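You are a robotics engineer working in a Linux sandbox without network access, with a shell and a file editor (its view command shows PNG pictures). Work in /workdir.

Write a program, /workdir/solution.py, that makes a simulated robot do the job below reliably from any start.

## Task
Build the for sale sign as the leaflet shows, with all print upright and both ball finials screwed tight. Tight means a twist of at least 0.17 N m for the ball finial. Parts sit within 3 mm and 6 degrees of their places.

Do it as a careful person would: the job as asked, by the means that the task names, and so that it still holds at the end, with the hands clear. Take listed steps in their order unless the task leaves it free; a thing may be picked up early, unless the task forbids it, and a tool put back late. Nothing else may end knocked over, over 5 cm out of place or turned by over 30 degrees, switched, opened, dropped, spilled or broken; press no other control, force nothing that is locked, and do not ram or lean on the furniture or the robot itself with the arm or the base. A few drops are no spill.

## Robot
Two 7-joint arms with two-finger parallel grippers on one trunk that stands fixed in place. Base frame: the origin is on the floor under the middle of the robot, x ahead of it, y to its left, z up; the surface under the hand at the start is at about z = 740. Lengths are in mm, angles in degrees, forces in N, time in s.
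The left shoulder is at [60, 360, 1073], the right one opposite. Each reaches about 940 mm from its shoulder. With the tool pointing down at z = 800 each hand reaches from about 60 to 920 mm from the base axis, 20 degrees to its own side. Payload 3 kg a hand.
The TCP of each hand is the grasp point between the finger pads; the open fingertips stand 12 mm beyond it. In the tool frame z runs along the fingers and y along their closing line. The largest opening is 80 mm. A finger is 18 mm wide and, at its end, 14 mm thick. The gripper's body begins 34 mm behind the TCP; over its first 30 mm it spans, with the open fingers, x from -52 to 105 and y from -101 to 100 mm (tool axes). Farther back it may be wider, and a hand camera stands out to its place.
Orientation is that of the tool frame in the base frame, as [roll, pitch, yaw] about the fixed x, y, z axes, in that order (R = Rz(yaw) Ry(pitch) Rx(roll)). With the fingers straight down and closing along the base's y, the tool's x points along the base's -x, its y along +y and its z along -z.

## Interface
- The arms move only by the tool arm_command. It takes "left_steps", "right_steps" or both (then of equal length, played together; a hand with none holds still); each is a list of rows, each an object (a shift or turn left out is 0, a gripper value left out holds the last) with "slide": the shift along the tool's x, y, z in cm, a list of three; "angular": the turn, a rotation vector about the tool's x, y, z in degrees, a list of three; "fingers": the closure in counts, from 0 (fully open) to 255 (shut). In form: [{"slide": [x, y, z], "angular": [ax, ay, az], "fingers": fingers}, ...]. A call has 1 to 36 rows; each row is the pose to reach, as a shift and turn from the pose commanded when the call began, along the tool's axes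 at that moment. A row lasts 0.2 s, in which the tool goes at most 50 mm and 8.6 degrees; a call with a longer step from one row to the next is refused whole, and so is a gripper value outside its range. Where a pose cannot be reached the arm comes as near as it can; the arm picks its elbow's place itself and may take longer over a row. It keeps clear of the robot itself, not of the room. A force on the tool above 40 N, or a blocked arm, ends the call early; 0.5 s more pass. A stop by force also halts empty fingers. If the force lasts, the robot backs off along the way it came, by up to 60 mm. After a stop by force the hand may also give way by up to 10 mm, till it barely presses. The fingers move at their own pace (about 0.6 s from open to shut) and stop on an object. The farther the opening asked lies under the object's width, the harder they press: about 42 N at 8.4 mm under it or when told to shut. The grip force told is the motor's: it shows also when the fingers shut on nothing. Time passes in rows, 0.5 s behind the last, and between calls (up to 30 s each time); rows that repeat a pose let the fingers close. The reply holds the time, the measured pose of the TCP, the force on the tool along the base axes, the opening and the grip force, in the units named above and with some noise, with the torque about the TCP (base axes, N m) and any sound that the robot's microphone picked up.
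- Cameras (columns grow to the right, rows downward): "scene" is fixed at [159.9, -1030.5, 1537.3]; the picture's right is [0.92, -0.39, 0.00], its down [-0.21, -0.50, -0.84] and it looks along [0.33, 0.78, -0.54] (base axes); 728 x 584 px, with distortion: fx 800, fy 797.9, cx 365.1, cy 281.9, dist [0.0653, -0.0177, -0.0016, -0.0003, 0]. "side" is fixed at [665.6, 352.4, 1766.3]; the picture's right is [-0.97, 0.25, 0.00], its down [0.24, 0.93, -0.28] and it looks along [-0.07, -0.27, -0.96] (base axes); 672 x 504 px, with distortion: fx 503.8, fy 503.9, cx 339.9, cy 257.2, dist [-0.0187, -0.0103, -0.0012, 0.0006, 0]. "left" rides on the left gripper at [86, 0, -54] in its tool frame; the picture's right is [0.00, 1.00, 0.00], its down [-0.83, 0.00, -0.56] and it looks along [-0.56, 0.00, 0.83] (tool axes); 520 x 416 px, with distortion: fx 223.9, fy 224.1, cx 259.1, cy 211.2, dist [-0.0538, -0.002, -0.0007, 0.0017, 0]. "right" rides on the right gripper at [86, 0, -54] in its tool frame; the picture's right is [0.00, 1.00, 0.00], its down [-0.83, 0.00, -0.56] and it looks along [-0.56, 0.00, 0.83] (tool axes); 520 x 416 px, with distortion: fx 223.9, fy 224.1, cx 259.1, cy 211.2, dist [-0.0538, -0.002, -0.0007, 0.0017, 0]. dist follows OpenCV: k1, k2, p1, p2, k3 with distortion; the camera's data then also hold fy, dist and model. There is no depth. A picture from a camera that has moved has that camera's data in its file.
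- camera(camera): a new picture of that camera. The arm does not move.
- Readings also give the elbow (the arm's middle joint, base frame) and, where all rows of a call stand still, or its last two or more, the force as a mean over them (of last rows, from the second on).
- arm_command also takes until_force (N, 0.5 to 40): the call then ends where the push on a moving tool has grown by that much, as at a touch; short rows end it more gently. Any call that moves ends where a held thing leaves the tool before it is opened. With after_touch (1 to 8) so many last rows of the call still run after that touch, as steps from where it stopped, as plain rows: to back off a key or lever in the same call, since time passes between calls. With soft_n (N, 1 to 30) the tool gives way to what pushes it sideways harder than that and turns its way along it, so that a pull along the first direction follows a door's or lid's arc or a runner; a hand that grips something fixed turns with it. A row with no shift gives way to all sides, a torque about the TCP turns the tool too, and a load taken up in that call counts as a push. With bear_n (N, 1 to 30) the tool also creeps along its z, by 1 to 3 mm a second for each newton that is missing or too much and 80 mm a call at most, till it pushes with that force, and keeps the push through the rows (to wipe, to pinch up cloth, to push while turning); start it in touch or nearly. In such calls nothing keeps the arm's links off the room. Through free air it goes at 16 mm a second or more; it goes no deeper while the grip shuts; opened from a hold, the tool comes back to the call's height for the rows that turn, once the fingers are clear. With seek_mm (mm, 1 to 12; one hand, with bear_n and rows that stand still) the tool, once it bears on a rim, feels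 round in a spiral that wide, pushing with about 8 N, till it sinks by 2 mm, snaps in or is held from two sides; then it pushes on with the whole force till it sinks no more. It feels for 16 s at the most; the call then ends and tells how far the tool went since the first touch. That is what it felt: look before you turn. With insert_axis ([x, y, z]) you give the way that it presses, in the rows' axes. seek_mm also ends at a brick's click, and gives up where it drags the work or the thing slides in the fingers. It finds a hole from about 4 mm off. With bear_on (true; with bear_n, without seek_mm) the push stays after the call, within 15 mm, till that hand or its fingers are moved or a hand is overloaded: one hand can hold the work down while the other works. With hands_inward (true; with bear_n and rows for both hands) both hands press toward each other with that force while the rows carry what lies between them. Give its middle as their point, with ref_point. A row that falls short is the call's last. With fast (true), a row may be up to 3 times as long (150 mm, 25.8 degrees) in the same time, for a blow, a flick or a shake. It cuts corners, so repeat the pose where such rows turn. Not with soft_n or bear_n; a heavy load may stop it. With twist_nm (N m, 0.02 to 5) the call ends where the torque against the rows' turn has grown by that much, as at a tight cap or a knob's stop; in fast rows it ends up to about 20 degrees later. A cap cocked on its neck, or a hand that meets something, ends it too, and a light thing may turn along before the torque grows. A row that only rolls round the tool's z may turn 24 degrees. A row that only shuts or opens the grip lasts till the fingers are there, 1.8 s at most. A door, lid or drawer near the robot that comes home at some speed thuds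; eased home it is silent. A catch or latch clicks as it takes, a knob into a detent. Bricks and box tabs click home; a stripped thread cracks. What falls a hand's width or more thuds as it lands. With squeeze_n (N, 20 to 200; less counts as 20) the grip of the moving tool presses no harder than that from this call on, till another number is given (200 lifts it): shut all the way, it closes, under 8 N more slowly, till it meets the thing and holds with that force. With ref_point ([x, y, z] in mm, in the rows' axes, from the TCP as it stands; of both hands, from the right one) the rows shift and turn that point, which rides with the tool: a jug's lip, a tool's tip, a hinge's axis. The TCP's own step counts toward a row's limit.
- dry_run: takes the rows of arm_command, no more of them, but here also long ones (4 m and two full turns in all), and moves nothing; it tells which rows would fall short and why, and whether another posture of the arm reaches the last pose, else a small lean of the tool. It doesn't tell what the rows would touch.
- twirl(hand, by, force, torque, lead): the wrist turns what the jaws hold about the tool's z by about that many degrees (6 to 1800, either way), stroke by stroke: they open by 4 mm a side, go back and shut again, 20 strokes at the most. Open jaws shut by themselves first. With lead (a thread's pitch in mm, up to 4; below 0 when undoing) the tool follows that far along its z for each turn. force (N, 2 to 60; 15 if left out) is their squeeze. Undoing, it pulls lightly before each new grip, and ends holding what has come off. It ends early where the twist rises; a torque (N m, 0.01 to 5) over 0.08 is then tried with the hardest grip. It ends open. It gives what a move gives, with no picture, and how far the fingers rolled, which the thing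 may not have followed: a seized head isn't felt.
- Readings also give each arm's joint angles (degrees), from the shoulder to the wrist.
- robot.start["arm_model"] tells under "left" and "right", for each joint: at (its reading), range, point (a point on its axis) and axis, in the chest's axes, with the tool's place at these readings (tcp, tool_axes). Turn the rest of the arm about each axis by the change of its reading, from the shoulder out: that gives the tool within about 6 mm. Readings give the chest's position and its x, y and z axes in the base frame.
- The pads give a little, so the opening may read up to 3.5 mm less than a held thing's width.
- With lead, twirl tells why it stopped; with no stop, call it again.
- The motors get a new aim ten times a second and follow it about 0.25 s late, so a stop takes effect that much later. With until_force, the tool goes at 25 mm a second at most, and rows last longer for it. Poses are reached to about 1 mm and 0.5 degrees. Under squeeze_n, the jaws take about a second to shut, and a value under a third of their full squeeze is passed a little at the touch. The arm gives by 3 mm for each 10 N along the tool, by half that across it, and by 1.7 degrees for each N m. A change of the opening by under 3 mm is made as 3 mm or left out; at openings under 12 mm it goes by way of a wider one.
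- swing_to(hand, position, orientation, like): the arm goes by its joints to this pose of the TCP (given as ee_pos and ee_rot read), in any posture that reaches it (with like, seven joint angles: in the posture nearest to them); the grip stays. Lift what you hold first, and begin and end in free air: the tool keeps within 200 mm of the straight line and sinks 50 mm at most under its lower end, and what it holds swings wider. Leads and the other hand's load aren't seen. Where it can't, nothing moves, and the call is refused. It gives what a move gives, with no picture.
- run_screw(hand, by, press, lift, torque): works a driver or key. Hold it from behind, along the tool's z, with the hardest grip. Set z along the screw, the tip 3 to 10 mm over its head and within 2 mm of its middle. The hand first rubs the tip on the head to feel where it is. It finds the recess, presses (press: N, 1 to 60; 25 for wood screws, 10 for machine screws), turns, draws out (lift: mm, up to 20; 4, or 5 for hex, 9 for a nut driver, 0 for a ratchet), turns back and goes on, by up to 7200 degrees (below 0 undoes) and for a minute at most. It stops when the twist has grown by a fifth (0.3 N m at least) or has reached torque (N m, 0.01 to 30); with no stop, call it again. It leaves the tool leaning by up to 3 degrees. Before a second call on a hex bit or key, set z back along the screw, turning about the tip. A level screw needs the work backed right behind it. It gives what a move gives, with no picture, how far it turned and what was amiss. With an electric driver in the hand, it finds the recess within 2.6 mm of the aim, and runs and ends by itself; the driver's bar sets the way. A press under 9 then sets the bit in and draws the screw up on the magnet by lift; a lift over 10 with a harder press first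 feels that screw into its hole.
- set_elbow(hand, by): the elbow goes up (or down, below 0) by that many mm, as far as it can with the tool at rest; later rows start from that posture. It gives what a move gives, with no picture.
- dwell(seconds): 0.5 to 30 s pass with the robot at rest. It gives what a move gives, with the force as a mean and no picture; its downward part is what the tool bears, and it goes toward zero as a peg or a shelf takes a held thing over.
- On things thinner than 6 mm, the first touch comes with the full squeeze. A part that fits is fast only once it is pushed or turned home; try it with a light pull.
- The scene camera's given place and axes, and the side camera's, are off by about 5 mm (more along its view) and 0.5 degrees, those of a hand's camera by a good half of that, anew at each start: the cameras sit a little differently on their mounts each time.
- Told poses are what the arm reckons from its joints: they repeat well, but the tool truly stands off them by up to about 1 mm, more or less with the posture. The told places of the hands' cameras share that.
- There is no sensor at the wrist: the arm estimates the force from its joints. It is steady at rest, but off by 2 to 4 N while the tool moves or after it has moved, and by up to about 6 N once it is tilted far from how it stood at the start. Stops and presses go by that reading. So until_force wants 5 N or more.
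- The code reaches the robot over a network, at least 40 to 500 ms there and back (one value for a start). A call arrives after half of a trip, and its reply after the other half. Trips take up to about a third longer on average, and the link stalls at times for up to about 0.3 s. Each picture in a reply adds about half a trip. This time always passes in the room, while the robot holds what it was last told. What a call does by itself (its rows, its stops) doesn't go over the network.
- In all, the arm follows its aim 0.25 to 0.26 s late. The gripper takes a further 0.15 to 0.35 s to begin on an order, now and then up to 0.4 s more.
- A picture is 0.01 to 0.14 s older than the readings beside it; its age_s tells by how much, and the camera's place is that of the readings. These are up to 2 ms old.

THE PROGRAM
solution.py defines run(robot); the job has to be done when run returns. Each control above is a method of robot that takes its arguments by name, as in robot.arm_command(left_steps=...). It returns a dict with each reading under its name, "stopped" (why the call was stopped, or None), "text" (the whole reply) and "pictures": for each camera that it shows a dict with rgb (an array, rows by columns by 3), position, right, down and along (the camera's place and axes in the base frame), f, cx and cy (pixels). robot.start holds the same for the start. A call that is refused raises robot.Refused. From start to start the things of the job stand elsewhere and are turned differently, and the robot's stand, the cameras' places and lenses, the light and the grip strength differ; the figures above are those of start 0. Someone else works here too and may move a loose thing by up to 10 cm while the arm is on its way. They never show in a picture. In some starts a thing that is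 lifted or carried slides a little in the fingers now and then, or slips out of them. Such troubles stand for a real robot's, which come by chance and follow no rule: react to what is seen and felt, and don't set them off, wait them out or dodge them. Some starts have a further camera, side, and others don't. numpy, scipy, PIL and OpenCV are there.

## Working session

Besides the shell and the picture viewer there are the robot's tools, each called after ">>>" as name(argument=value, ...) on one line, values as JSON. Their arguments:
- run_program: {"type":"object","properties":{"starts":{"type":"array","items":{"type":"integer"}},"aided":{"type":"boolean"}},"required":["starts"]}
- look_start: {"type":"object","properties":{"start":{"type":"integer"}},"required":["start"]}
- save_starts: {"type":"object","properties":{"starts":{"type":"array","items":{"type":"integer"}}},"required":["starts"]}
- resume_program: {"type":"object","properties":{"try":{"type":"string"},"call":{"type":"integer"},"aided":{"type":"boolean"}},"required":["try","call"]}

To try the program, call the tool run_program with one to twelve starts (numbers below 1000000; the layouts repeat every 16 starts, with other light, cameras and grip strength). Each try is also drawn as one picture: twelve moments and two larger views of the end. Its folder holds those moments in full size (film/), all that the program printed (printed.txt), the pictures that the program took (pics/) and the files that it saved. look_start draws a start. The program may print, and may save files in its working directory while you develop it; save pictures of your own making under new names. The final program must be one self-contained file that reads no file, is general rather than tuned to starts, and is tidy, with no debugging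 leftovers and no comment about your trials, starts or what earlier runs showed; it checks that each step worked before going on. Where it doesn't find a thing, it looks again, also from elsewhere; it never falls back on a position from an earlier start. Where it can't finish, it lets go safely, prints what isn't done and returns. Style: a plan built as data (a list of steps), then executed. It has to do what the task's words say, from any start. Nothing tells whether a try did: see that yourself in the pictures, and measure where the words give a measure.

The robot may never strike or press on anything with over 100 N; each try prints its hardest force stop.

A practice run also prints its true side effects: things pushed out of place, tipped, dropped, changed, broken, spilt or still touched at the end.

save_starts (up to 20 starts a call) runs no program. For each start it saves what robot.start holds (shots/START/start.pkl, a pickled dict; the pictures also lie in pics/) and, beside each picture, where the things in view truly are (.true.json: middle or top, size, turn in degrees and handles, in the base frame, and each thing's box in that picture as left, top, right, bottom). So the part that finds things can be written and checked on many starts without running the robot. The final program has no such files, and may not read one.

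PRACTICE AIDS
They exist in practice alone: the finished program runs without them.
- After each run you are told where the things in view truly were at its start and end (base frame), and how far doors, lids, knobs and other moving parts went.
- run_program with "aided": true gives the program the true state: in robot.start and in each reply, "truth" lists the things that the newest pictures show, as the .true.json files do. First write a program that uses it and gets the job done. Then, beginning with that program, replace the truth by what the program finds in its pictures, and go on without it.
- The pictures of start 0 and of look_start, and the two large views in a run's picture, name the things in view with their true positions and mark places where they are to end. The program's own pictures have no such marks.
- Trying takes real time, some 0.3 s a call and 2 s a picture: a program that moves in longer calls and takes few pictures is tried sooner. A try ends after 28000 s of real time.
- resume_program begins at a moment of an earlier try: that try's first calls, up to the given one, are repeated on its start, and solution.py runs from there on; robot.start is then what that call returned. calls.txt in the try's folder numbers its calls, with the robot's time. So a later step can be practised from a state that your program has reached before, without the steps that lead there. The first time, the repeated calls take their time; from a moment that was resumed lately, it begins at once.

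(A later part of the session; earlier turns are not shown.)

```bash
cd /workdir; ls; ls dev src runs; wc -l src/*.py dev/*.py; cat dev/build.sh
```

```text
__pycache__
dev
pics
runs
shots
solution.py
src
start0
tmp
dev:
build.sh
c1.py
c2.py
c3.py
c4.py
c5.py
c6.py
f1.py
f2.py
f3.py
f4.py
g1.py
geo.py
hook.py
ld.py
lg.sh
lib0.py
lib1.py
lib2.py
m1.py
m2.py
m3.py
m4.py
m5.py
m6.py
meas.py
p1.py
p2.py
p3.py
r1.py
reach.py
rv.py
sheet.py
sheet2.py
t12.py
t15.py
test11.py
tk.py
topview.py
truth.py
v1.py
vd.py
x0.npy
x1.npy

runs:
002_start1
003_start0
004_start0
005_start0
006_start2
006_start5
007_start10
007_start13
007_start14
007_start2
007_start4
007_start5
007_start7
007_start8
008_start0
009_start0
010_start0
011_start0
011_start7
012_start16
012_start17
012_start19
012_start22
012_start24
012_start25
012_start27
012_start28
012_start31
013_start32
013_start34
013_start35
013_start41
014_start48
014_start50
014_start51
014_start56
014_start57
014_start60
015_start0

src:
a_head.py
b_kin.py
c_parts.py
d_planner.py
e_views.py
f_finding.py
f_scene.py
g_arm.py
h_builder.py
   106 src/a_head.py
    74 src/b_kin.py
   248 src/c_parts.py
   553 src/d_planner.py
   106 src/e_views.py
   336 src/f_finding.py
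   199 src/f_scene.py
   113 src/g_arm.py
   630 src/h_builder.py
    28 dev/c1.py
    11 dev/c2.py
    19 dev/c3.py
     9 dev/c4.py
    24 dev/c5.py
    12 dev/c6.py
    20 dev/f1.py
    29 dev/f2.py
    14 dev/f3.py
    10 dev/f4.py
    29 dev/g1.py
    21 dev/geo.py
    44 dev/hook.py
    22 dev/ld.py
    38 dev/lib0.py
   195 dev/lib1.py
   223 dev/lib2.py
    39 dev/m1.py
    39 dev/m2.py
    17 dev/m3.py
    12 dev/m4.py
    15 dev/m5.py
     8 dev/m6.py
    30 dev/meas.py
    41 dev/p1.py
    13 dev/p2.py
    13 dev/p3.py
     6 dev/r1.py
    12 dev/reach.py
    26 dev/rv.py
    12 dev/sheet.py
     8 dev/sheet2.py
    10 dev/t12.py
    27 dev/t15.py
   279 dev/test11.py
    11 dev/tk.py
    22 dev/topview.py
     7 dev/truth.py
    12 dev/v1.py
    25 dev/vd.py
  3797 total
#!/bin/bash
# build.sh [dev files...]
cd /workdir; cat src/*.py > solution.py; for f in "$@"; do cat dev/$f >> solution.py; done; python3 -m py_compile solution.py; wc -l solution.py
```

```bash
cd /workdir; cat src/a_head.py src/b_kin.py src/c_parts.py
```

```text
"""Builds the for sale sign of the leaflet with two arms and their hand cameras.

Lengths are in mm and angles in degrees. A pose is a 4 x 4 matrix.
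"""
import contextlib
import copy
import functools
import itertools
from collections import Counter, namedtuple

import cv2
import numpy as np
from scipy import ndimage
from scipy.spatial.transform import Rotation

UP = np.array([0.0, 0.0, 1.0])
TABLE = 740.0


class Trouble(Exception):
    """A step did not work out."""


class Lost(Exception):
    """The work cannot go on."""


# ---------------------------------------------------------------- poses

def turn(axis, angle):
    """Rotation matrices about x, y or z for an angle or an array of angles."""
    angle = np.radians(angle)
    k = "xyz".index(axis)
    i, j = (k + 1) % 3, (k + 2) % 3
    rot = np.zeros(np.shape(angle) + (3, 3))
    rot[..., k, k] = 1
    rot[..., i, i] = rot[..., j, j] = np.cos(angle)
    rot[..., j, i] = np.sin(angle)
    rot[..., i, j] = -np.sin(angle)
    return rot


def pose(at=(0, 0, 0), rot=np.eye(3)):
    at = np.asarray(at, float)
    out = np.zeros(np.broadcast_shapes(at.shape[:-1], rot.shape[:-2]) + (4, 4))
    out[..., :3, :3], out[..., :3, 3], out[..., 3, 3] = rot, at, 1
    return out


def flat(x, y, z, yaw=0.0):
    return pose((x, y, z), turn("z", yaw))


def moved(frame, shift):
    return pose(shift) @ frame


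def carry(frame, points):
    return np.asarray(points, float) @ frame[:3, :3].T + frame[:3, 3]


def rotvec(rot):
    return Rotation.from_matrix(rot).as_rotvec(degrees=True)


def spun(vector):
    return Rotation.from_rotvec(vector, degrees=True).as_matrix()


def yaw_of(frame):
    return np.degrees(np.arctan2(frame[1, 0], frame[0, 0]))


def wrapped(angle):
    return (angle + 180.0) % 360.0 - 180.0


def unit(vector):
    return vector / np.maximum(np.linalg.norm(vector, axis=-1, keepdims=True), 1e-9)


def between(a, b, part):
    """The pose that lies this part of the way from a to b."""
    rot = a[:3, :3] @ spun(part * rotvec(a[:3, :3].T @ b[:3, :3]))
    return pose(a[:3, 3] + part * (b[:3, 3] - a[:3, 3]), rot)


def apart(a, b):
    """Distance and angle between two poses."""
    return np.linalg.norm(a[:3, 3] - b[:3, 3]), np.linalg.norm(rotvec(a[:3, :3].T @ b[:3, :3]))


def alike(poses, other):
    """Which poses are much the same as another."""
    close = np.linalg.norm(poses[..., :3, 3] - other[:3, 3], axis=-1) < 9
    return close & ((poses[..., :3, :3] * other[:3, :3]).sum((-2, -1)) > 2.9)


def pointing(yaw, lean=0.0):
    """Tool pointing down, camera looking along yaw, the fingers leaning that way by lean."""
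    return turn("z", yaw) @ turn("y", 180.0 - np.asarray(lean, float))


inv = np.linalg.inv


# ---------------------------------------------------------------- kinematics

UPPER_ARM = np.array([82.5, 0.0, 316.0])
FOREARM = np.array([-82.5, 0.0, 384.0])
WRIST = np.array([-88.0, 0.0, 207.1])
STRAIGHT_ELBOW = 26.76


class Chain:
    """Forward and closed-form inverse kinematics of one arm, in its joint readings."""

    def __init__(self, start, side):
        model = start["arm_model"][side]
        self.shoulder = np.array(start["chest position"]) + model["point"][0]
        way = np.sign(model["axis"][0][2])
        self.sign = np.array([way, 1, way, 1, way, 1, way])
        self.low, self.high = np.array(model["range"], float).T

    def frames(self, joints):
        """Poses of the elbow, the forearm's end, the wrist and the tool."""
        q = np.moveaxis(np.asarray(joints) * self.sign, -1, 0)
        upper = turn("z", q[0]) @ turn("y", q[1]) @ turn("z", q[2])
        lower = upper @ turn("y", q[3])
        fore = lower @ turn("z", q[4])
        wrist = fore @ turn("y", q[5])
        elbow_at = self.shoulder + upper @ UPPER_ARM
        wrist_at = elbow_at + lower @ FOREARM
        tool = pose(wrist_at + wrist @ WRIST, wrist @ turn("z", q[6]))
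        return pose(elbow_at, lower), pose(wrist_at, fore), pose(wrist_at, wrist), tool

    def slack(self, tools):
        """How many mm of stretch the arm has to spare at these tool poses."""
        way = tools[..., :3, 3] - WRIST[2] * tools[..., :3, 2] - self.shoulder
        along = (way * tools[..., :3, 2]).sum(-1)
        across = np.sqrt(np.maximum((way * way).sum(-1) - along ** 2, 0)) + WRIST[0]
        return np.linalg.norm(UPPER_ARM) + np.linalg.norm(FOREARM) - np.hypot(along, across)

    def solve(self, tools, near=None):
        """The easiest posture for each tool pose and its strain (inf where there is none)."""
        rolls = np.arange(self.low[6] + 4, self.high[6] - 3, 3.0)
        back = turn("z", -rolls * self.sign[6])
        offset = np.einsum("nij,kj->nki", tools[:, :3, :3], back @ WRIST)
        way = tools[:, None, :3, 3] - offset - self.shoulder
        a, b = np.linalg.norm(UPPER_ARM), np.linalg.norm(FOREARM)
        bend = ((way * way).sum(-1) - a * a - b * b) / (2 * a * b)
        n, k = np.nonzero(abs(bend) < 1)
        q4 = STRAIGHT_ELBOW + np.degrees(np.arccos(bend[n, k]))
        wrist = tools[n, :3, :3] @ back[k]
        seen = np.einsum("nji,nj->ni", wrist, way[n, k])
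        span = turn("y", -q4) @ UPPER_ARM + FOREARM
        ok = abs(seen[:, 1]) < abs(span[:, 0])
        n, k, q4, wrist, seen, span = (np.concatenate([v[ok]] * 2) for v in (n, k, q4, wrist, seen, span))
        q5 = np.degrees(np.arcsin(-seen[:, 1] / span[:, 0]))
        q5[len(n) // 2:] = wrapped(180 - q5[len(n) // 2:])
        q6 = np.arctan2(span[:, 0] * np.cos(np.radians(q5)), span[:, 2]) - np.arctan2(seen[:, 0], seen[:, 2])
        q6 = wrapped(np.degrees(q6) - 70) + 70
        upper = wrist @ turn("y", -q6) @ turn("z", -q5) @ turn("y", -q4)
        lean = np.where(upper[:, 0, 2] < 0, -1.0, 1.0)
        q1 = np.degrees(np.arctan2(lean * upper[:, 1, 2], lean * upper[:, 0, 2]))
        q2 = lean * np.degrees(np.arccos(np.clip(upper[:, 2, 2], -1, 1)))
        q3 = np.degrees(np.arctan2(lean * upper[:, 2, 1], -lean * upper[:, 2, 0]))
        q = np.stack([q1, q2, q3, q4, q5, q6, rolls[k] * self.sign[6]], -1) * self.sign
        room = np.minimum(q - self.low, self.high - q)
        swivel = np.degrees(np.arcsin(np.clip(upper[:, 2, 1], -1, 1)))
        strain = (swivel / 35) ** 2 + (q3 / 90) ** 2 + (q5 / 110) ** 2 + (np.maximum(0, 28 - room) ** 2).sum(1) / 150
        strain += (np.maximum(0, 50 - q4) / 12) ** 2
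        strain[room.min(1) < 4] = np.inf
        rank = strain if near is None else strain * 0.2 + (((q - near[n]) / 15) ** 2).sum(1)
        order = np.argsort(-rank)
        joints, strains = np.zeros((len(tools), 7)), np.full(len(tools), np.inf)
        joints[n[order]], strains[n[order]] = q[order], strain[order]
        return joints, strains


# ---------------------------------------------------------------- boxes
# A box is a pose whose three axes are scaled to its half sizes.

CORNERS = np.array(list(itertools.product((-1.0, 1.0), repeat=3)))


def box(x, y, z):
    low, high = np.array([x, y, z], float).T
    return pose((low + high) / 2, np.diag((high - low) / 2))


def block(size, x=0.0, y=0.0):
    return pose((x, y, size[2] / 2), np.diag(size) / 2)


def bounds(boxes):
    half = abs(boxes[..., :3, :3]).sum(-1)
    return boxes[..., :3, 3] - half, boxes[..., :3, 3] + half


def clearance(groups, obstacles, enough=10.0):
    """The least gap between each group of boxes and the obstacles, counted up to enough."""
    movers = groups.reshape(-1, 4, 4)
    (low, high), (floor, ceiling) = bounds(movers), bounds(obstacles)
    near = np.ones((len(movers), len(obstacles)), bool)
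    for k in range(3):
        near &= (low[:, None, k] < ceiling[:, k] + enough) & (high[:, None, k] > floor[:, k] - enough)
    i, j = np.nonzero(near)
    a, b = movers[i, :3], obstacles[j, :3]
    edges_a, edges_b = a[..., :3].swapaxes(1, 2), b[..., :3].swapaxes(1, 2)
    crossed = np.cross(edges_a[:, :, None], edges_b[:, None]).reshape(-1, 9, 3)
    axes = unit(np.concatenate([edges_a, edges_b, crossed], 1))
    spans = abs(axes @ np.concatenate([a[..., :3], b[..., :3], b[..., 3:] - a[..., 3:]], 2))
    least = np.full(len(groups), enough)
    np.minimum.at(least, i // groups.shape[1], (spans[..., 6] - spans[..., :6].sum(-1)).max(1))
    return least


def crossings(eye, ways, boxes):
    """After how much of each way a ray from the eye is in each of the boxes; inf if it misses it."""
    into = inv(boxes)
    start = np.einsum("bij,...j->...bi", into[:, :3, :3], eye) + into[:, :3, 3]
    way = np.einsum("bij,...j->...bi", into[:, :3, :3], ways) + 1e-9
    one, other = (-1 - start) / way, (1 - start) / way
    enters = np.minimum(one, other).max(-1).clip(0)
    return np.where(enters < np.maximum(one, other).min(-1), enters, np.inf)


def hidden(eye, points, boxes):
    """Which points lie in or behind any of the boxes."""
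    return (crossings(eye, points - eye, boxes) < 1).any(-1)


def distances(points, boxes):
    """From each point to each box."""
    half = np.linalg.norm(boxes[:, :3, :3], axis=1)
    local = np.einsum("...ki,kij->...kj", points[..., None, :] - boxes[:, :3, 3], boxes[:, :3, :3] / half[:, None])
    return np.linalg.norm(np.maximum(abs(local) - half, 0), axis=-1)


NO_BOXES = np.zeros((0, 4, 4))
TABLE_TOP = box((200, 1400), (-1500, 1500), (TABLE - 300, TABLE))

# The gripper's body, its camera and the last link in the tool frame, with a margin.
HAND = np.array([
    box((-23, 23), (-104, 104), (-56, -32)),
    box((-33, 33), (-107, 107), (-126, -56)),
    box((-54, -20), (-20, 20), (-87, -42)),
    pose((93.5, 0, -65), turn("y", -34)) @ box((-15, 15), (-15, 15), (-15, 15)),
    pose((56, 0, -83), turn("y", -20)) @ box((-32, 32), (-7, 7), (-7, 7)),
    box((-26, 26), (-94, 94), (-155, -126)),
    box((-47, 47), (-26, 26), (-185, -107)),
    box((-36, 36), (-47, 47), (-185, -107)),
])
LENS = np.array([86.0, 0.0, -54.0])
FINGER = np.array([box((-9, 9), (0, 14), (-5, 12)), box((-10, 10), (0, 21), (-13, -5)), box((-11, 11), (0, 27), (-34, -13))])

# The wrist and the forearm of the right arm as balls: x, y, z and radius.
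WRIST_BALLS = np.array([(0, -20, 0, 52), (0, 20, 0, 52), (-44, 0, -5, 56), (-88, 0, 15, 50), (-88, 0, -45, 52)], float)
FOREARM_BALLS = np.array([(0, 55, 0, 54), (0, 85, 0, 50), (0, 78, -45, 46), (0, 72, -90, 42), (0, 68, -135, 42),
                          (0, 45, -180, 52), (0, 15, -220, 62), (0, 0, -270, 62), (0, 0, -330, 62)], float)


def hand_boxes(opening):
    """The hand with its fingers at one opening or at each of an array of openings."""
    shift = np.multiply.outer(opening, (0, 0.5, 0))
    finger = pose(shift)[..., None, :, :] @ FINGER
    body = np.broadcast_to(HAND, np.shape(opening) + HAND.shape)
    return np.concatenate([finger, flat(0, 0, 0, 180) @ finger, body], -3)


def link_balls(chain, joints):
    """The forearm and the wrist in each of an array of postures: the balls' middles and their radii."""
    _, fore, wrist, _ = chain.frames(joints)
    middles = [(balls[:, :3] * (1, chain.sign[0], 1)) @ link[:, :3, :3].swapaxes(1, 2) + link[:, None, :3, 3]
               for link, balls in ((fore, FOREARM_BALLS), (wrist, WRIST_BALLS))]
    return np.concatenate(middles, 1), np.r_[FOREARM_BALLS[:, 3], WRIST_BALLS[:, 3]]


def link_boxes(chain, joints):
    """The forearm and the wrist in one posture, as a box round each ball."""
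    middles, radii = link_balls(chain, joints[None])
    return pose(middles[0], 0.85 * radii[:, None, None] * np.eye(3))


def link_clearance(chain, joints, obstacles, enough=30.0):
    middles, radii = link_balls(chain, joints)
    tall = obstacles[bounds(obstacles)[1][:, 2] > (middles[..., 2] - radii).min(initial=np.inf) - enough]
    return (distances(middles, tall) - radii[:, None]).min((1, 2), initial=enough)


# ---------------------------------------------------------------- the things

def ring(diameter, z, x=0.0, y=0.0, corners=16):
    angle = (np.arange(corners) + 0.5) * 2 * np.pi / corners
    return np.c_[x + diameter / 2 * np.cos(angle), y + diameter / 2 * np.sin(angle), np.full(corners, z)]


def frame(length, width, z, x=0.0, y=0.0):
    return np.array([(x + i * length / 2, y + j * width / 2, z) for i, j in ((-1, -1), (1, -1), (1, 1), (-1, 1))])


def ball(diameter, z):
    return np.vstack([ring(diameter * np.cos(a), z + diameter / 2 * np.sin(a)) for a in np.radians(np.arange(-80, 81, 20))])


def upright_cylinder(diameter, height):
    return np.vstack([ring(diameter, 0), ring(diameter, height)])


# Ink: a band on both x faces, on both y faces or on the top (z), by which a part's way up can be told.
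# It is `length` long across the face, reaches from `low` to `high` on it, and is lighter by `shade`.
Ink = namedtuple("Ink", "face length low high shade")


class Kind:
    """A kind of thing, upright with its origin in the middle of its foot.

    turns: in how many turns about its z it is the same. solids: its convex pieces as corner points.
    marks: the rims of its holes. neck: how far up it is gripped. stands: whether it stands safely on the bare table.
    """

    def __init__(self, size, colour, turns=2, solids=None, marks=(), ink=(), extra=(), neck=None, stands=True):
        self.size, self.colour, self.marks, self.ink = np.array(size, float), colour, marks, ink
        self.round = turns > 4
        self.turns = pose(rot=turn("z", np.arange(turns) * 360 / turns))
        self.boxes = np.array([block(size), *extra])
        self.solids = solids or [carry(self.boxes[0], CORNERS)]
        self.neck, self.stands = neck or size[2], stands
        self.centre = pose(self.boxes[0, :3, 3])

    def resting(self, rot, x=0.0, y=0.0, z=TABLE):
        """The pose in which it lies on a surface at height z, turned by rot, with its middle over x, y."""
        low, high = bounds(pose(rot=rot) @ self.boxes[0])
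        return pose((x - (low[0] + high[0]) / 2, y - (low[1] + high[1]) / 2, z - low[2]), rot)


RODS = (-88, 88)
TILE_SLOTS = {"green tile": -128, "teal tile": -78, "orange tile": -28}
KINDS = {
    "base": Kind((320, 130, 24), "black", turns=1,
                 marks=[frame(42.6, 6.6, 24, x, -40) for x in TILE_SLOTS.values()]
                 + [frame(25.2, 25.2, 24, x, 40) for x in RODS]
                 + [frame(100.4, 24.9, 24, 58, -40), ring(11.6, 24, 138, -40, 8)]),
    "rod": Kind((8, 8, 158), "grey", turns=24, solids=[upright_cylinder(8, 158)]),
    "rack": Kind((185, 220, 20), "wood"),
    "stand": Kind((170, 70, 28), "wood"),
    "leaflet": Kind((420, 2, 297), "white", extra=[box((-210, 210), (-145, -1), (0, 297))]),
    "post": Kind((24, 24, 133), "white", ink=[Ink("x", 5, 0, 133, -0.3)]),
    "strip": Kind((160, 4, 32), "yellow", ink=[Ink("y", 114, 15, 26, -0.3)], stands=False),
    "panel": Kind((160, 4, 92), "navy", ink=[Ink("y", 94, 18, 42, 0.5), Ink("y", 28, 48, 74, 0.5)], stands=False),
    "rail": Kind((212, 26, 14), "white", ink=[Ink("z", 101, -2.5, 2.5, -0.5)],
                 marks=[frame(101, 5, 14)] + [ring(9.2, 14, x, 0, 8) for x in RODS]),
    "finial": Kind((24, 24, 39), "gold", turns=24, solids=[upright_cylinder(24, 17), ball(23, 27.5)], neck=22),
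    "plate": Kind((100, 4, 38), "red", ink=[Ink("y", 86, 17, 28, 0.3)], stands=False),
    **{name: Kind((42, 6, 46), name.split()[0], ink=[Ink("y", 32, 14, 22, 0.25), Ink("y", 26, 27, 39, 0.25)], stands=False)
       for name in TILE_SLOTS},
    "holder": Kind((99, 24, 34), "grey", ink=[Ink("z", 93, -9, 9, -0.3)], marks=[frame(93, 18, 34)]),
    "pack": Kind((89, 15, 51), "white", ink=[Ink("y", 89, 44, 49, -0.8)]),
    "pen": Kind((11, 11, 120), "navy", turns=24, solids=[upright_cylinder(11, 120)], stands=False),
}

LEAFLET_LEAN = 29.0

# Where things are kept: the holder and the height of their foot in it; and the places that each holder has.
KEPT = {"post": ("stand", 10), "pen": ("stand", 6),
        **{name: ("rack", 6) for name in ("strip", "panel", "plate", *TILE_SLOTS)}}
PLACES = {"stand": [(-60, 0), (0, 0), (60, 0)],
          "rack": [(0, -30), (0, 30)] + [(x, y) for x in (-60, 0, 60) for y in (-90, 90)]}


class Thing:
    """One thing on the table. Its pose is None while it is not known where it is."""

    def __init__(self, name, at=None, fitted=False):
        self.name, self.kind, self.pose = name, KINDS[name], at
        self.holder = None          # the rack or stand that it is kept in
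        self.fitted = fitted        # whether it belongs to the sign by now
        self.steps = ()             # the steps of the plan that are done with it

    def boxes(self):
        return self.pose @ self.kind.boxes

    def middle(self):
        return self.boxes()[0, :3, 3]


def shift_along(things, holder, at):
    """Gives the base, the rack or the stand a new pose, together with all that it holds."""
    motion = at @ inv(holder.pose)
    for thing in things:
        if thing.pose is not None and (thing is holder or thing.holder is holder or thing.fitted and holder.fitted):
            thing.pose = motion @ thing.pose


# ---------------------------------------------------------------- the plan

# Fit: a part goes down into its seat (in the frame of the sign's base), the last `depth` mm of the way guided.
# Where the hand cannot follow it all the way, it may slide the last `slide` mm by itself.
# With `feel`, the hand feels round for the hole; other parts would turn in the fingers if it did.
Fit = namedtuple("Fit", "part seat depth slide feel", defaults=[0, False])
# Screw: the part that the step before has set on is turned down to its seat till it is tight.
Screw = namedtuple("Screw", "part seat")

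PLAN = [
    Fit("post", (88, 40, 16), 158, feel=True),
    Fit("post", (-88, 40, 16), 158, feel=True),
    Fit("strip", (0, 40, 24), 125, slide=60),
    Fit("panel", (0, 40, 56), 93, slide=24),
    Fit("rail", (0, 40, 149), 25),
    Fit("finial", (88, 40, 170.5), 3.5, feel=True),
    Screw("finial", (88, 40, 163)),
    Fit("finial", (-88, 40, 170.5), 3.5, feel=True),
    Screw("finial", (-88, 40, 163)),
    Fit("plate", (0, 40, 155), 8),
    Fit("orange tile", (TILE_SLOTS["orange tile"], -40, 12), 12, slide=7),
    Fit("teal tile", (TILE_SLOTS["teal tile"], -40, 12), 12, slide=7),
    Fit("green tile", (TILE_SLOTS["green tile"], -40, 12), 12, slide=7),
    Fit("holder", (58, -40, 14), 10),
    Fit("pack", (58, -40, 17), 31),
    Fit("pen", (138, -40, 4), 20, feel=True),
]


def pending(things):
    """The steps of the plan that are not done yet."""
    return [step for step in PLAN if not any(step in thing.steps for thing in things)]
```

```bash
cd /workdir; sed -n 1,290p src/d_planner.py
```

```text
# ---------------------------------------------------------------- choosing grips and ways

TRANSIT = 1100.0        # height of the TCP while an arm swings
MEETING = (480.0, 0.0, 1150.0)      # where one hand gives a part to the other
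STAND_OFF = 130.0       # from how far a hand comes straight at a part that the other holds
FINGER_ROOM = 5.0       # the least by which the fingers open wider than the part
REGRIP_COST = 25.0
AWKWARD = 20.0          # a pick that costs more is made early, while there is room for it
LOOSE = ("rail", "holder", "pack", "finial")

Grips = namedtuple("Grips", "tools width cost bearing zone")
Site = namedtuple("Site", "poses costs slide")
# Reach: an arm swings to its perch in the posture `joints`, and goes on straight over `hover` to `tool`.
Reach = namedtuple("Reach", "cost part tool hover perch joints")
Choice = namedtuple("Choice", "cost side grip width reach")
# Move: where a held part goes next: to its "seat", to the "table", or to the other "hand", the taker.
Move = namedtuple("Move", "cost goal reach taker", defaults=[None])


def some(grips, index):
    return Grips(*(values[index] for values in grips))


def grip_spots(low, high, size):
    """Places for the TCP along one side of a face; in some the fingertips end just short of the far side."""
    middle = (low + high) / 2
    if high - low < 10:
        return middle + np.array([0, 3.5, -3.5, 12.6 - size / 2, size / 2 - 12.6])
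    inset = np.array([d for d in (-5, -2, 1, 5, 10) if d < (high - low) / 2])
    offset = np.array([d for d in (-60, -40, -20, -10, 0, 10, 20, 40, 60) if abs(d) < (high - low) / 2 - 12 or d == 0])
    return np.concatenate([low + inset, high - inset, middle + offset])


@functools.lru_cache(None)
def grips_of(kind):
    """All ways to pinch a kind of thing, as tool poses in its frame."""
    pad = np.array(list(itertools.product(np.linspace(-8, 8, 9), [0], np.linspace(-6, 11, 10))))
    found = []
    for k in [k for k in range(kind.round, 3) if kind.size[k] < 70]:
        low, high = bounds(kind.boxes[0])
        closing = np.eye(3)[k]
        low[k] = high[k] = (low[k] + high[k]) / 2
        if kind.round:
            low[:2], high[:2] = -3 * (1 - closing[:2]), 3 * (1 - closing[:2])
        if k < 2:
            high[2] = kind.neck
        spots = np.array(list(itertools.product(*([low[i]] if i == k else grip_spots(low[i], high[i], kind.size[i])
                                                  for i in range(3)))))
        zones = np.digitize((spots - (low + high) / 2) / kind.size, (-0.21, 0.21)) @ (1, 3, 9)
        most = np.prod(np.minimum(np.delete(high - low, k) / 19, 1))
        for bearing, (angle, flip) in enumerate(itertools.product(np.arange(0, 360, 7.5), (1, -1)), 100 * k):
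            way = spun(closing * angle) @ np.roll(closing, 1)
            tools = pose(spots, np.c_[np.cross(flip * closing, way), flip * closing, way])
            touch = pad @ tools[0, :3, :3].T + spots[:, None]
            hold = np.minimum(((touch > low - 1e-6) & (touch < high + 1e-6)).all(2).mean(1) / most, 1)
            cost = 8 * (1 - hold) ** 2 + np.linalg.norm(spots[:, :2], axis=1) / 25 + 4 * (k == 2)
            found += [(tools[i], kind.size[k], cost[i], bearing, zones[i]) for i in np.nonzero(hold > 0.33)[0]]
    grips = Grips(*map(np.array, zip(*found)))
    return some(grips, clearance(grips.tools[:, None] @ HAND, kind.boxes) > 1)


def shortlist(groups, cost, each):
    """Indices of the cheapest few in each group."""
    order = np.lexsort((cost, groups))
    order = order[np.isfinite(cost[order])]
    return order[np.arange(len(order)) - np.searchsorted(groups[order], groups[order]) < each]


def cheapest(ways):
    return min(filter(None, ways), key=lambda way: way.cost, default=None)


def unlike(choices, count):
    """The cheapest choices, leaving out those that are much like a cheaper one."""
    kept = []
    for choice in sorted(choices, key=lambda choice: choice.cost):
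        if len(kept) < count and not any(other.side == choice.side and alike(other.grip, choice.grip) for other in kept):
            kept.append(choice)
    return kept


def site_at(kind, at, slide=0.0):
    return Site(at @ kind.turns, np.zeros(len(kind.turns)), slide)


def site_of(part):
    """Where a part is to be picked. A board in the rack has play and may be leaned a little."""
    site = site_at(part.kind, part.pose)
    if part.name not in ("strip", "panel", "plate") or not part.holder:
        return site
    leans = np.array([0, -2.5, 2.5, -5, 5])
    poses = (site.poses[:, None] @ pose(rot=turn("x", leans))).reshape(-1, 4, 4)
    return site._replace(poses=poses, costs=np.tile(abs(leans) ** 2 / 2 + abs(leans), len(site.poses)))


def askew(part):
    """Wide grips on a lying round part, with a site at which it counts as turned a little."""
    grips, about = grips_of(part.kind), pose(part.middle())
    lying = part.kind.round and abs(part.pose[2, 2]) < 0.5
    grips = some(grips, (grips.width == part.kind.size[1]) & lying)
    poses = about @ pose(rot=turn("z", np.array([-35, -20, 0, 20, 35]))) @ inv(about) @ part.pose
    return grips._replace(width=np.full(len(grips.width), 45.0)), Site(poses, np.array([4, 1, 0, 1, 4]), 0.0)


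def other_side(side):
    return "left" if side == "right" else "right"


def room_between(giver, takers):
    """The gap between a hand on a part and each of the hands that might come for it, also while they part."""
    grips, widths = np.array([taker.grip for taker in takers]), np.array([taker.width for taker in takers])
    gaps = np.where(grips[:, :3, 2] @ giver.grip[:3, 2] < 0.4, 12.0, 0.0)
    for coming, going in ((0, 0), (25, 0), (0, 25), (55, 0), (0, 55)):
        live = np.nonzero(gaps > 2)[0]
        hands = (grips[live] @ pose((0, 0, -coming)))[:, None] @ hand_boxes(widths[live] + 14)
        held = giver.grip @ pose((0, 0, -going)) @ hand_boxes(giver.width + 14)
        gaps[live] = np.minimum(gaps[live], clearance(hands, held, 12.0))
    return gaps


def crowding(gaps):
    return np.where(gaps > 2, (12 - gaps) ** 2 / 20, np.inf)


class Planner:
    """Chooses arm, grip and way for each part, among the things as they are known."""

    def __init__(self, chains, things, clutter=NO_BOXES, shunned=()):
        self.chains, self.things, self.clutter = chains, things, clutter
        self.shunned = list(shunned)        # tool poses at which something has failed
        self.base = next(thing for thing in things if thing.name == "base")

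    def obstacles(self, *but):
        known = [thing.boxes() for thing in self.things if thing.pose is not None and thing not in but]
        return np.concatenate([TABLE_TOP[None], self.clutter, *known])

    def sign(self):
        return [thing for thing in self.things if thing.fitted]

    def sky(self):
        """A height above all the work."""
        tops = [bounds(thing.boxes())[1][0, 2] for thing in self.sign() if thing.pose is not None]
        return 12 + max(tops, default=TABLE)

    def seat(self, step):
        return site_at(KINDS[step.part], self.base.pose @ pose(step.seat), step.slide)

    def spare(self, name):
        return [thing for thing in self.things if thing.name == name and not thing.fitted]

    # ---- one hand at one site

    def hand_room(self, part, grips, site, least=0.4):
        """For each grip and each pose of the site: the cost for the hand, and the lowest tool pose it may take."""
        tools = site.poses @ grips.tools[:, None]
        cost = np.full(tools.shape[:2], np.inf)
        g, s = np.nonzero((abs(tools[..., 2, 1]) < (0.14 if part.kind.round else 1)) & (tools[..., 2, 2] < -0.42))
        obstacles = self.obstacles(part)
        for lift in np.linspace(0, site.slide, 9 if site.slide else 1):
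            raised = moved(tools[g, s], (0, 0, lift))
            gap = clearance(raised[:, None] @ hand_boxes(grips.width[g] + FINGER_ROOM), obstacles, 5.0)
            free = gap > (least if lift == site.slide else 0.4)
            tilt = np.degrees(np.arccos(-raised[free, 2, 2].clip(-1, 1)))
            slid = 12 * (lift / site.slide) ** 2 if site.slide else 0
            cost[g[free], s[free]] = site.costs[s[free]] + (tilt / 35) ** 2 + (5 - gap[free]) ** 2 / 6 + slid
            tools[g[free], s[free]] = raised[free]
            g, s = g[~free], s[~free]
        return cost + 10 * sum(alike(tools, failed) for failed in self.shunned), tools

    def stretch(self, side, tools):
        slack = self.chains[side].slack(tools)
        return np.where(slack > 3, np.maximum(0, 30 - slack) ** 2 / 100, np.inf)

    def perches(self, side, hovers):
        """Poses high above the hover poses, drawn in as far as the arm's reach needs."""
        chain = self.chains[side]
        perches = hovers.copy()
        perches[:, 2, 3] = np.maximum(TRANSIT, hovers[:, 2, 3] + 50)
        inward = unit((chain.shoulder - perches[:, :3, 3]) * (1, 1, 0))
        perches[:, :3, 3] += inward * np.clip(25 - chain.slack(perches), 0, 70)[:, None]
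        return perches

    def arm_room(self, side, tools, ways, obstacles):
        """The strain of an arm that comes to the tool poses by ways (from near to far), and its posture at the farthest."""
        chain = self.chains[side]
        joints, strain = chain.solve(tools)
        gap = link_clearance(chain, joints, obstacles)
        strain += np.where(gap > 6, (30 - gap) ** 2 / 50, np.inf)
        for farther in ways:
            ok = np.isfinite(strain)
            there, more = chain.solve(farther[ok], joints[ok])
            more[(abs(there - joints[ok]).max(1, initial=0) > 50) | (link_clearance(chain, there, obstacles) < 6)] = np.inf
            joints[ok], strain[ok] = there, np.maximum(strain[ok], more)
        return strain, joints

    def from_above(self, side, tools, hovers, obstacles):
        """The strain of an arm that comes down from its perch over the hover to the tool pose, with perch and posture."""
        perches = self.perches(side, hovers)
        strain, joints = self.arm_room(side, tools, (hovers, perches), obstacles)
        return strain, perches, joints

    def reaches(self, side, part, grips, site, cost, tools):
        """The best way for one arm to the site with each grip (None where it has none)."""
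        cost = cost + self.stretch(side, tools)
        g, s = np.nonzero(np.isfinite(cost))
        low = tools[g, s]
        held = low @ inv(grips.tools[g])
        foot = np.minimum(bounds(held @ part.kind.boxes[0])[0][:, 2], bounds(low[:, None] @ hand_boxes(0))[0][..., 2].min(1))
        hovers = pose(np.outer(np.maximum(self.sky() - foot, 20), UP)) @ low
        strain, perches, joints = self.from_above(side, low, hovers, self.obstacles(part))
        total = cost[g, s] + strain
        best = [None] * len(cost)
        for i in np.argsort(-total):
            if np.isfinite(total[i]):
                best[g[i]] = Reach(total[i], site.poses[s[i]], low[i], hovers[i], perches[i], joints[i])
        return best

    def ways(self, side, part, grips, site, least=0.4):
        return self.reaches(side, part, grips, site, *self.hand_room(part, grips, site, least))

    def choices(self, part, sites, grips=None, varied=False):
        """Promising grips with which an arm reaches all of the sites, each with its way to the first."""
        grips = grips or grips_of(part.kind)
        rooms = [self.hand_room(part, grips, site) for site in sites]
        found = []
        for side in self.chains:
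            guess = grips.cost + sum((cost + self.stretch(side, tools)).min(1) for cost, tools in rooms)
            index = shortlist(27 * grips.bearing + grips.zone, guess, 1) if varied else shortlist(grips.bearing, guess, 3)
            ways = [self.reaches(side, part, some(grips, index), site, cost[index], tools[index])
                    for site, (cost, tools) in zip(sites, rooms)]
            found += [Choice(grips.cost[i] + sum(way.cost for way in row), side, grips.tools[i], grips.width[i], row[0])
                      for i, row in zip(index, zip(*ways)) if all(row)]
        return found

    def with_grips(self, part, choices, site, least=0.4):
        """Each of the choices whose grip also serves at another site, with its way there."""
        for side in self.chains:
            own = [choice for choice in choices if choice.side == side]
            if own:
                grips = Grips(np.array([choice.grip for choice in own]), np.array([choice.width for choice in own]), 0, 0, 0)
                yield from ((choice, way) for choice, way in zip(own, self.ways(side, part, grips, site, least)) if way)

    def ease(self, part):
        """The cost of the easiest way to take a part."""
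        return min((choice.reach.cost for choice in self.choices(part, [site_of(part)])), default=np.inf)

    def fetch(self, part):
        """A wide grip on a lying round part, and the pose to which it slides the part nearer; or None."""
        grips, site = askew(part)
        found = []
        for choice, length in itertools.product(self.choices(part, [site], grips), (50, 25)):
            shift = length * unit((self.chains[choice.side].shoulder - part.middle()) * (1, 1, 0)) + UP
            end = moved(choice.reach.tool, shift)
            load = np.concatenate([end @ hand_boxes(50), moved(part.boxes(), shift)])
            if clearance(load[None], self.obstacles(part)[1:])[0] > 3:
                found.append((choice._replace(cost=choice.cost + 100 / length), end))
        return min(found, key=lambda way: way[0].cost, default=None)

    # ---- changing the grip

    def open_sites(self, part, rests, keep_free=NO_BOXES):
        """Sites on the bare table where a part may be set down, resting in one of some ways."""
        kind = part.kind
        obstacles = np.concatenate([self.obstacles(part)[1:], keep_free])
        spots = np.array(list(itertools.product(range(400, 761, 30), range(-450, 451, 30), [TABLE])))
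        room = clearance(pose(spots)[:, None] @ block((2, 2, 100)), obstacles, kind.size.max() / 2 + 80)
        for y in (0, np.clip(part.pose[1, 3], -300, 300)):
            spot = spots[(room - np.linalg.norm(spots[:, :2] - (540, y), axis=1) / 5).argmax()]
            room[np.linalg.norm(spots - spot, axis=1) < 100] = -np.inf
            for rest in rests:
                for yaw in np.arange(0, 360 if rest[2, 2] < 0.9 else 360 / len(kind.turns), 45):
                    at = kind.resting(turn("z", yaw) @ rest, *spot[:2])
                    if clearance((at @ kind.boxes)[None], obstacles, 25.0)[0] > 20:
                        yield site_at(kind, at)

    def relays(self, part, starts, later, goal, keep_free=NO_BOXES):
        """Starts with moves to the table from which a second grip, among the things as they will be, leads to the goal."""
        twin = later.things[self.things.index(part)]
        ends = later.choices(twin, [goal])
        rests = [np.eye(3)] * part.kind.stands + [turn("y", 90)] * part.kind.round
        for site in self.open_sites(part, rests, keep_free):
            rest = min((end.cost + way.cost for end, way in later.with_grips(twin, ends, site)), default=np.inf)
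            if rest < np.inf:
                for start, way in self.with_grips(part, starts, site):
                    yield start, Move(REGRIP_COST + way.cost + rest, "table", way)

    def meeting(self, part, giver, taker):
        """The move by which one hand brings a part to where the other takes it; or None."""
        middles = pose(MEETING, Rotation.random(1500, random_state=0).as_matrix()) @ inv(part.kind.centre)
```

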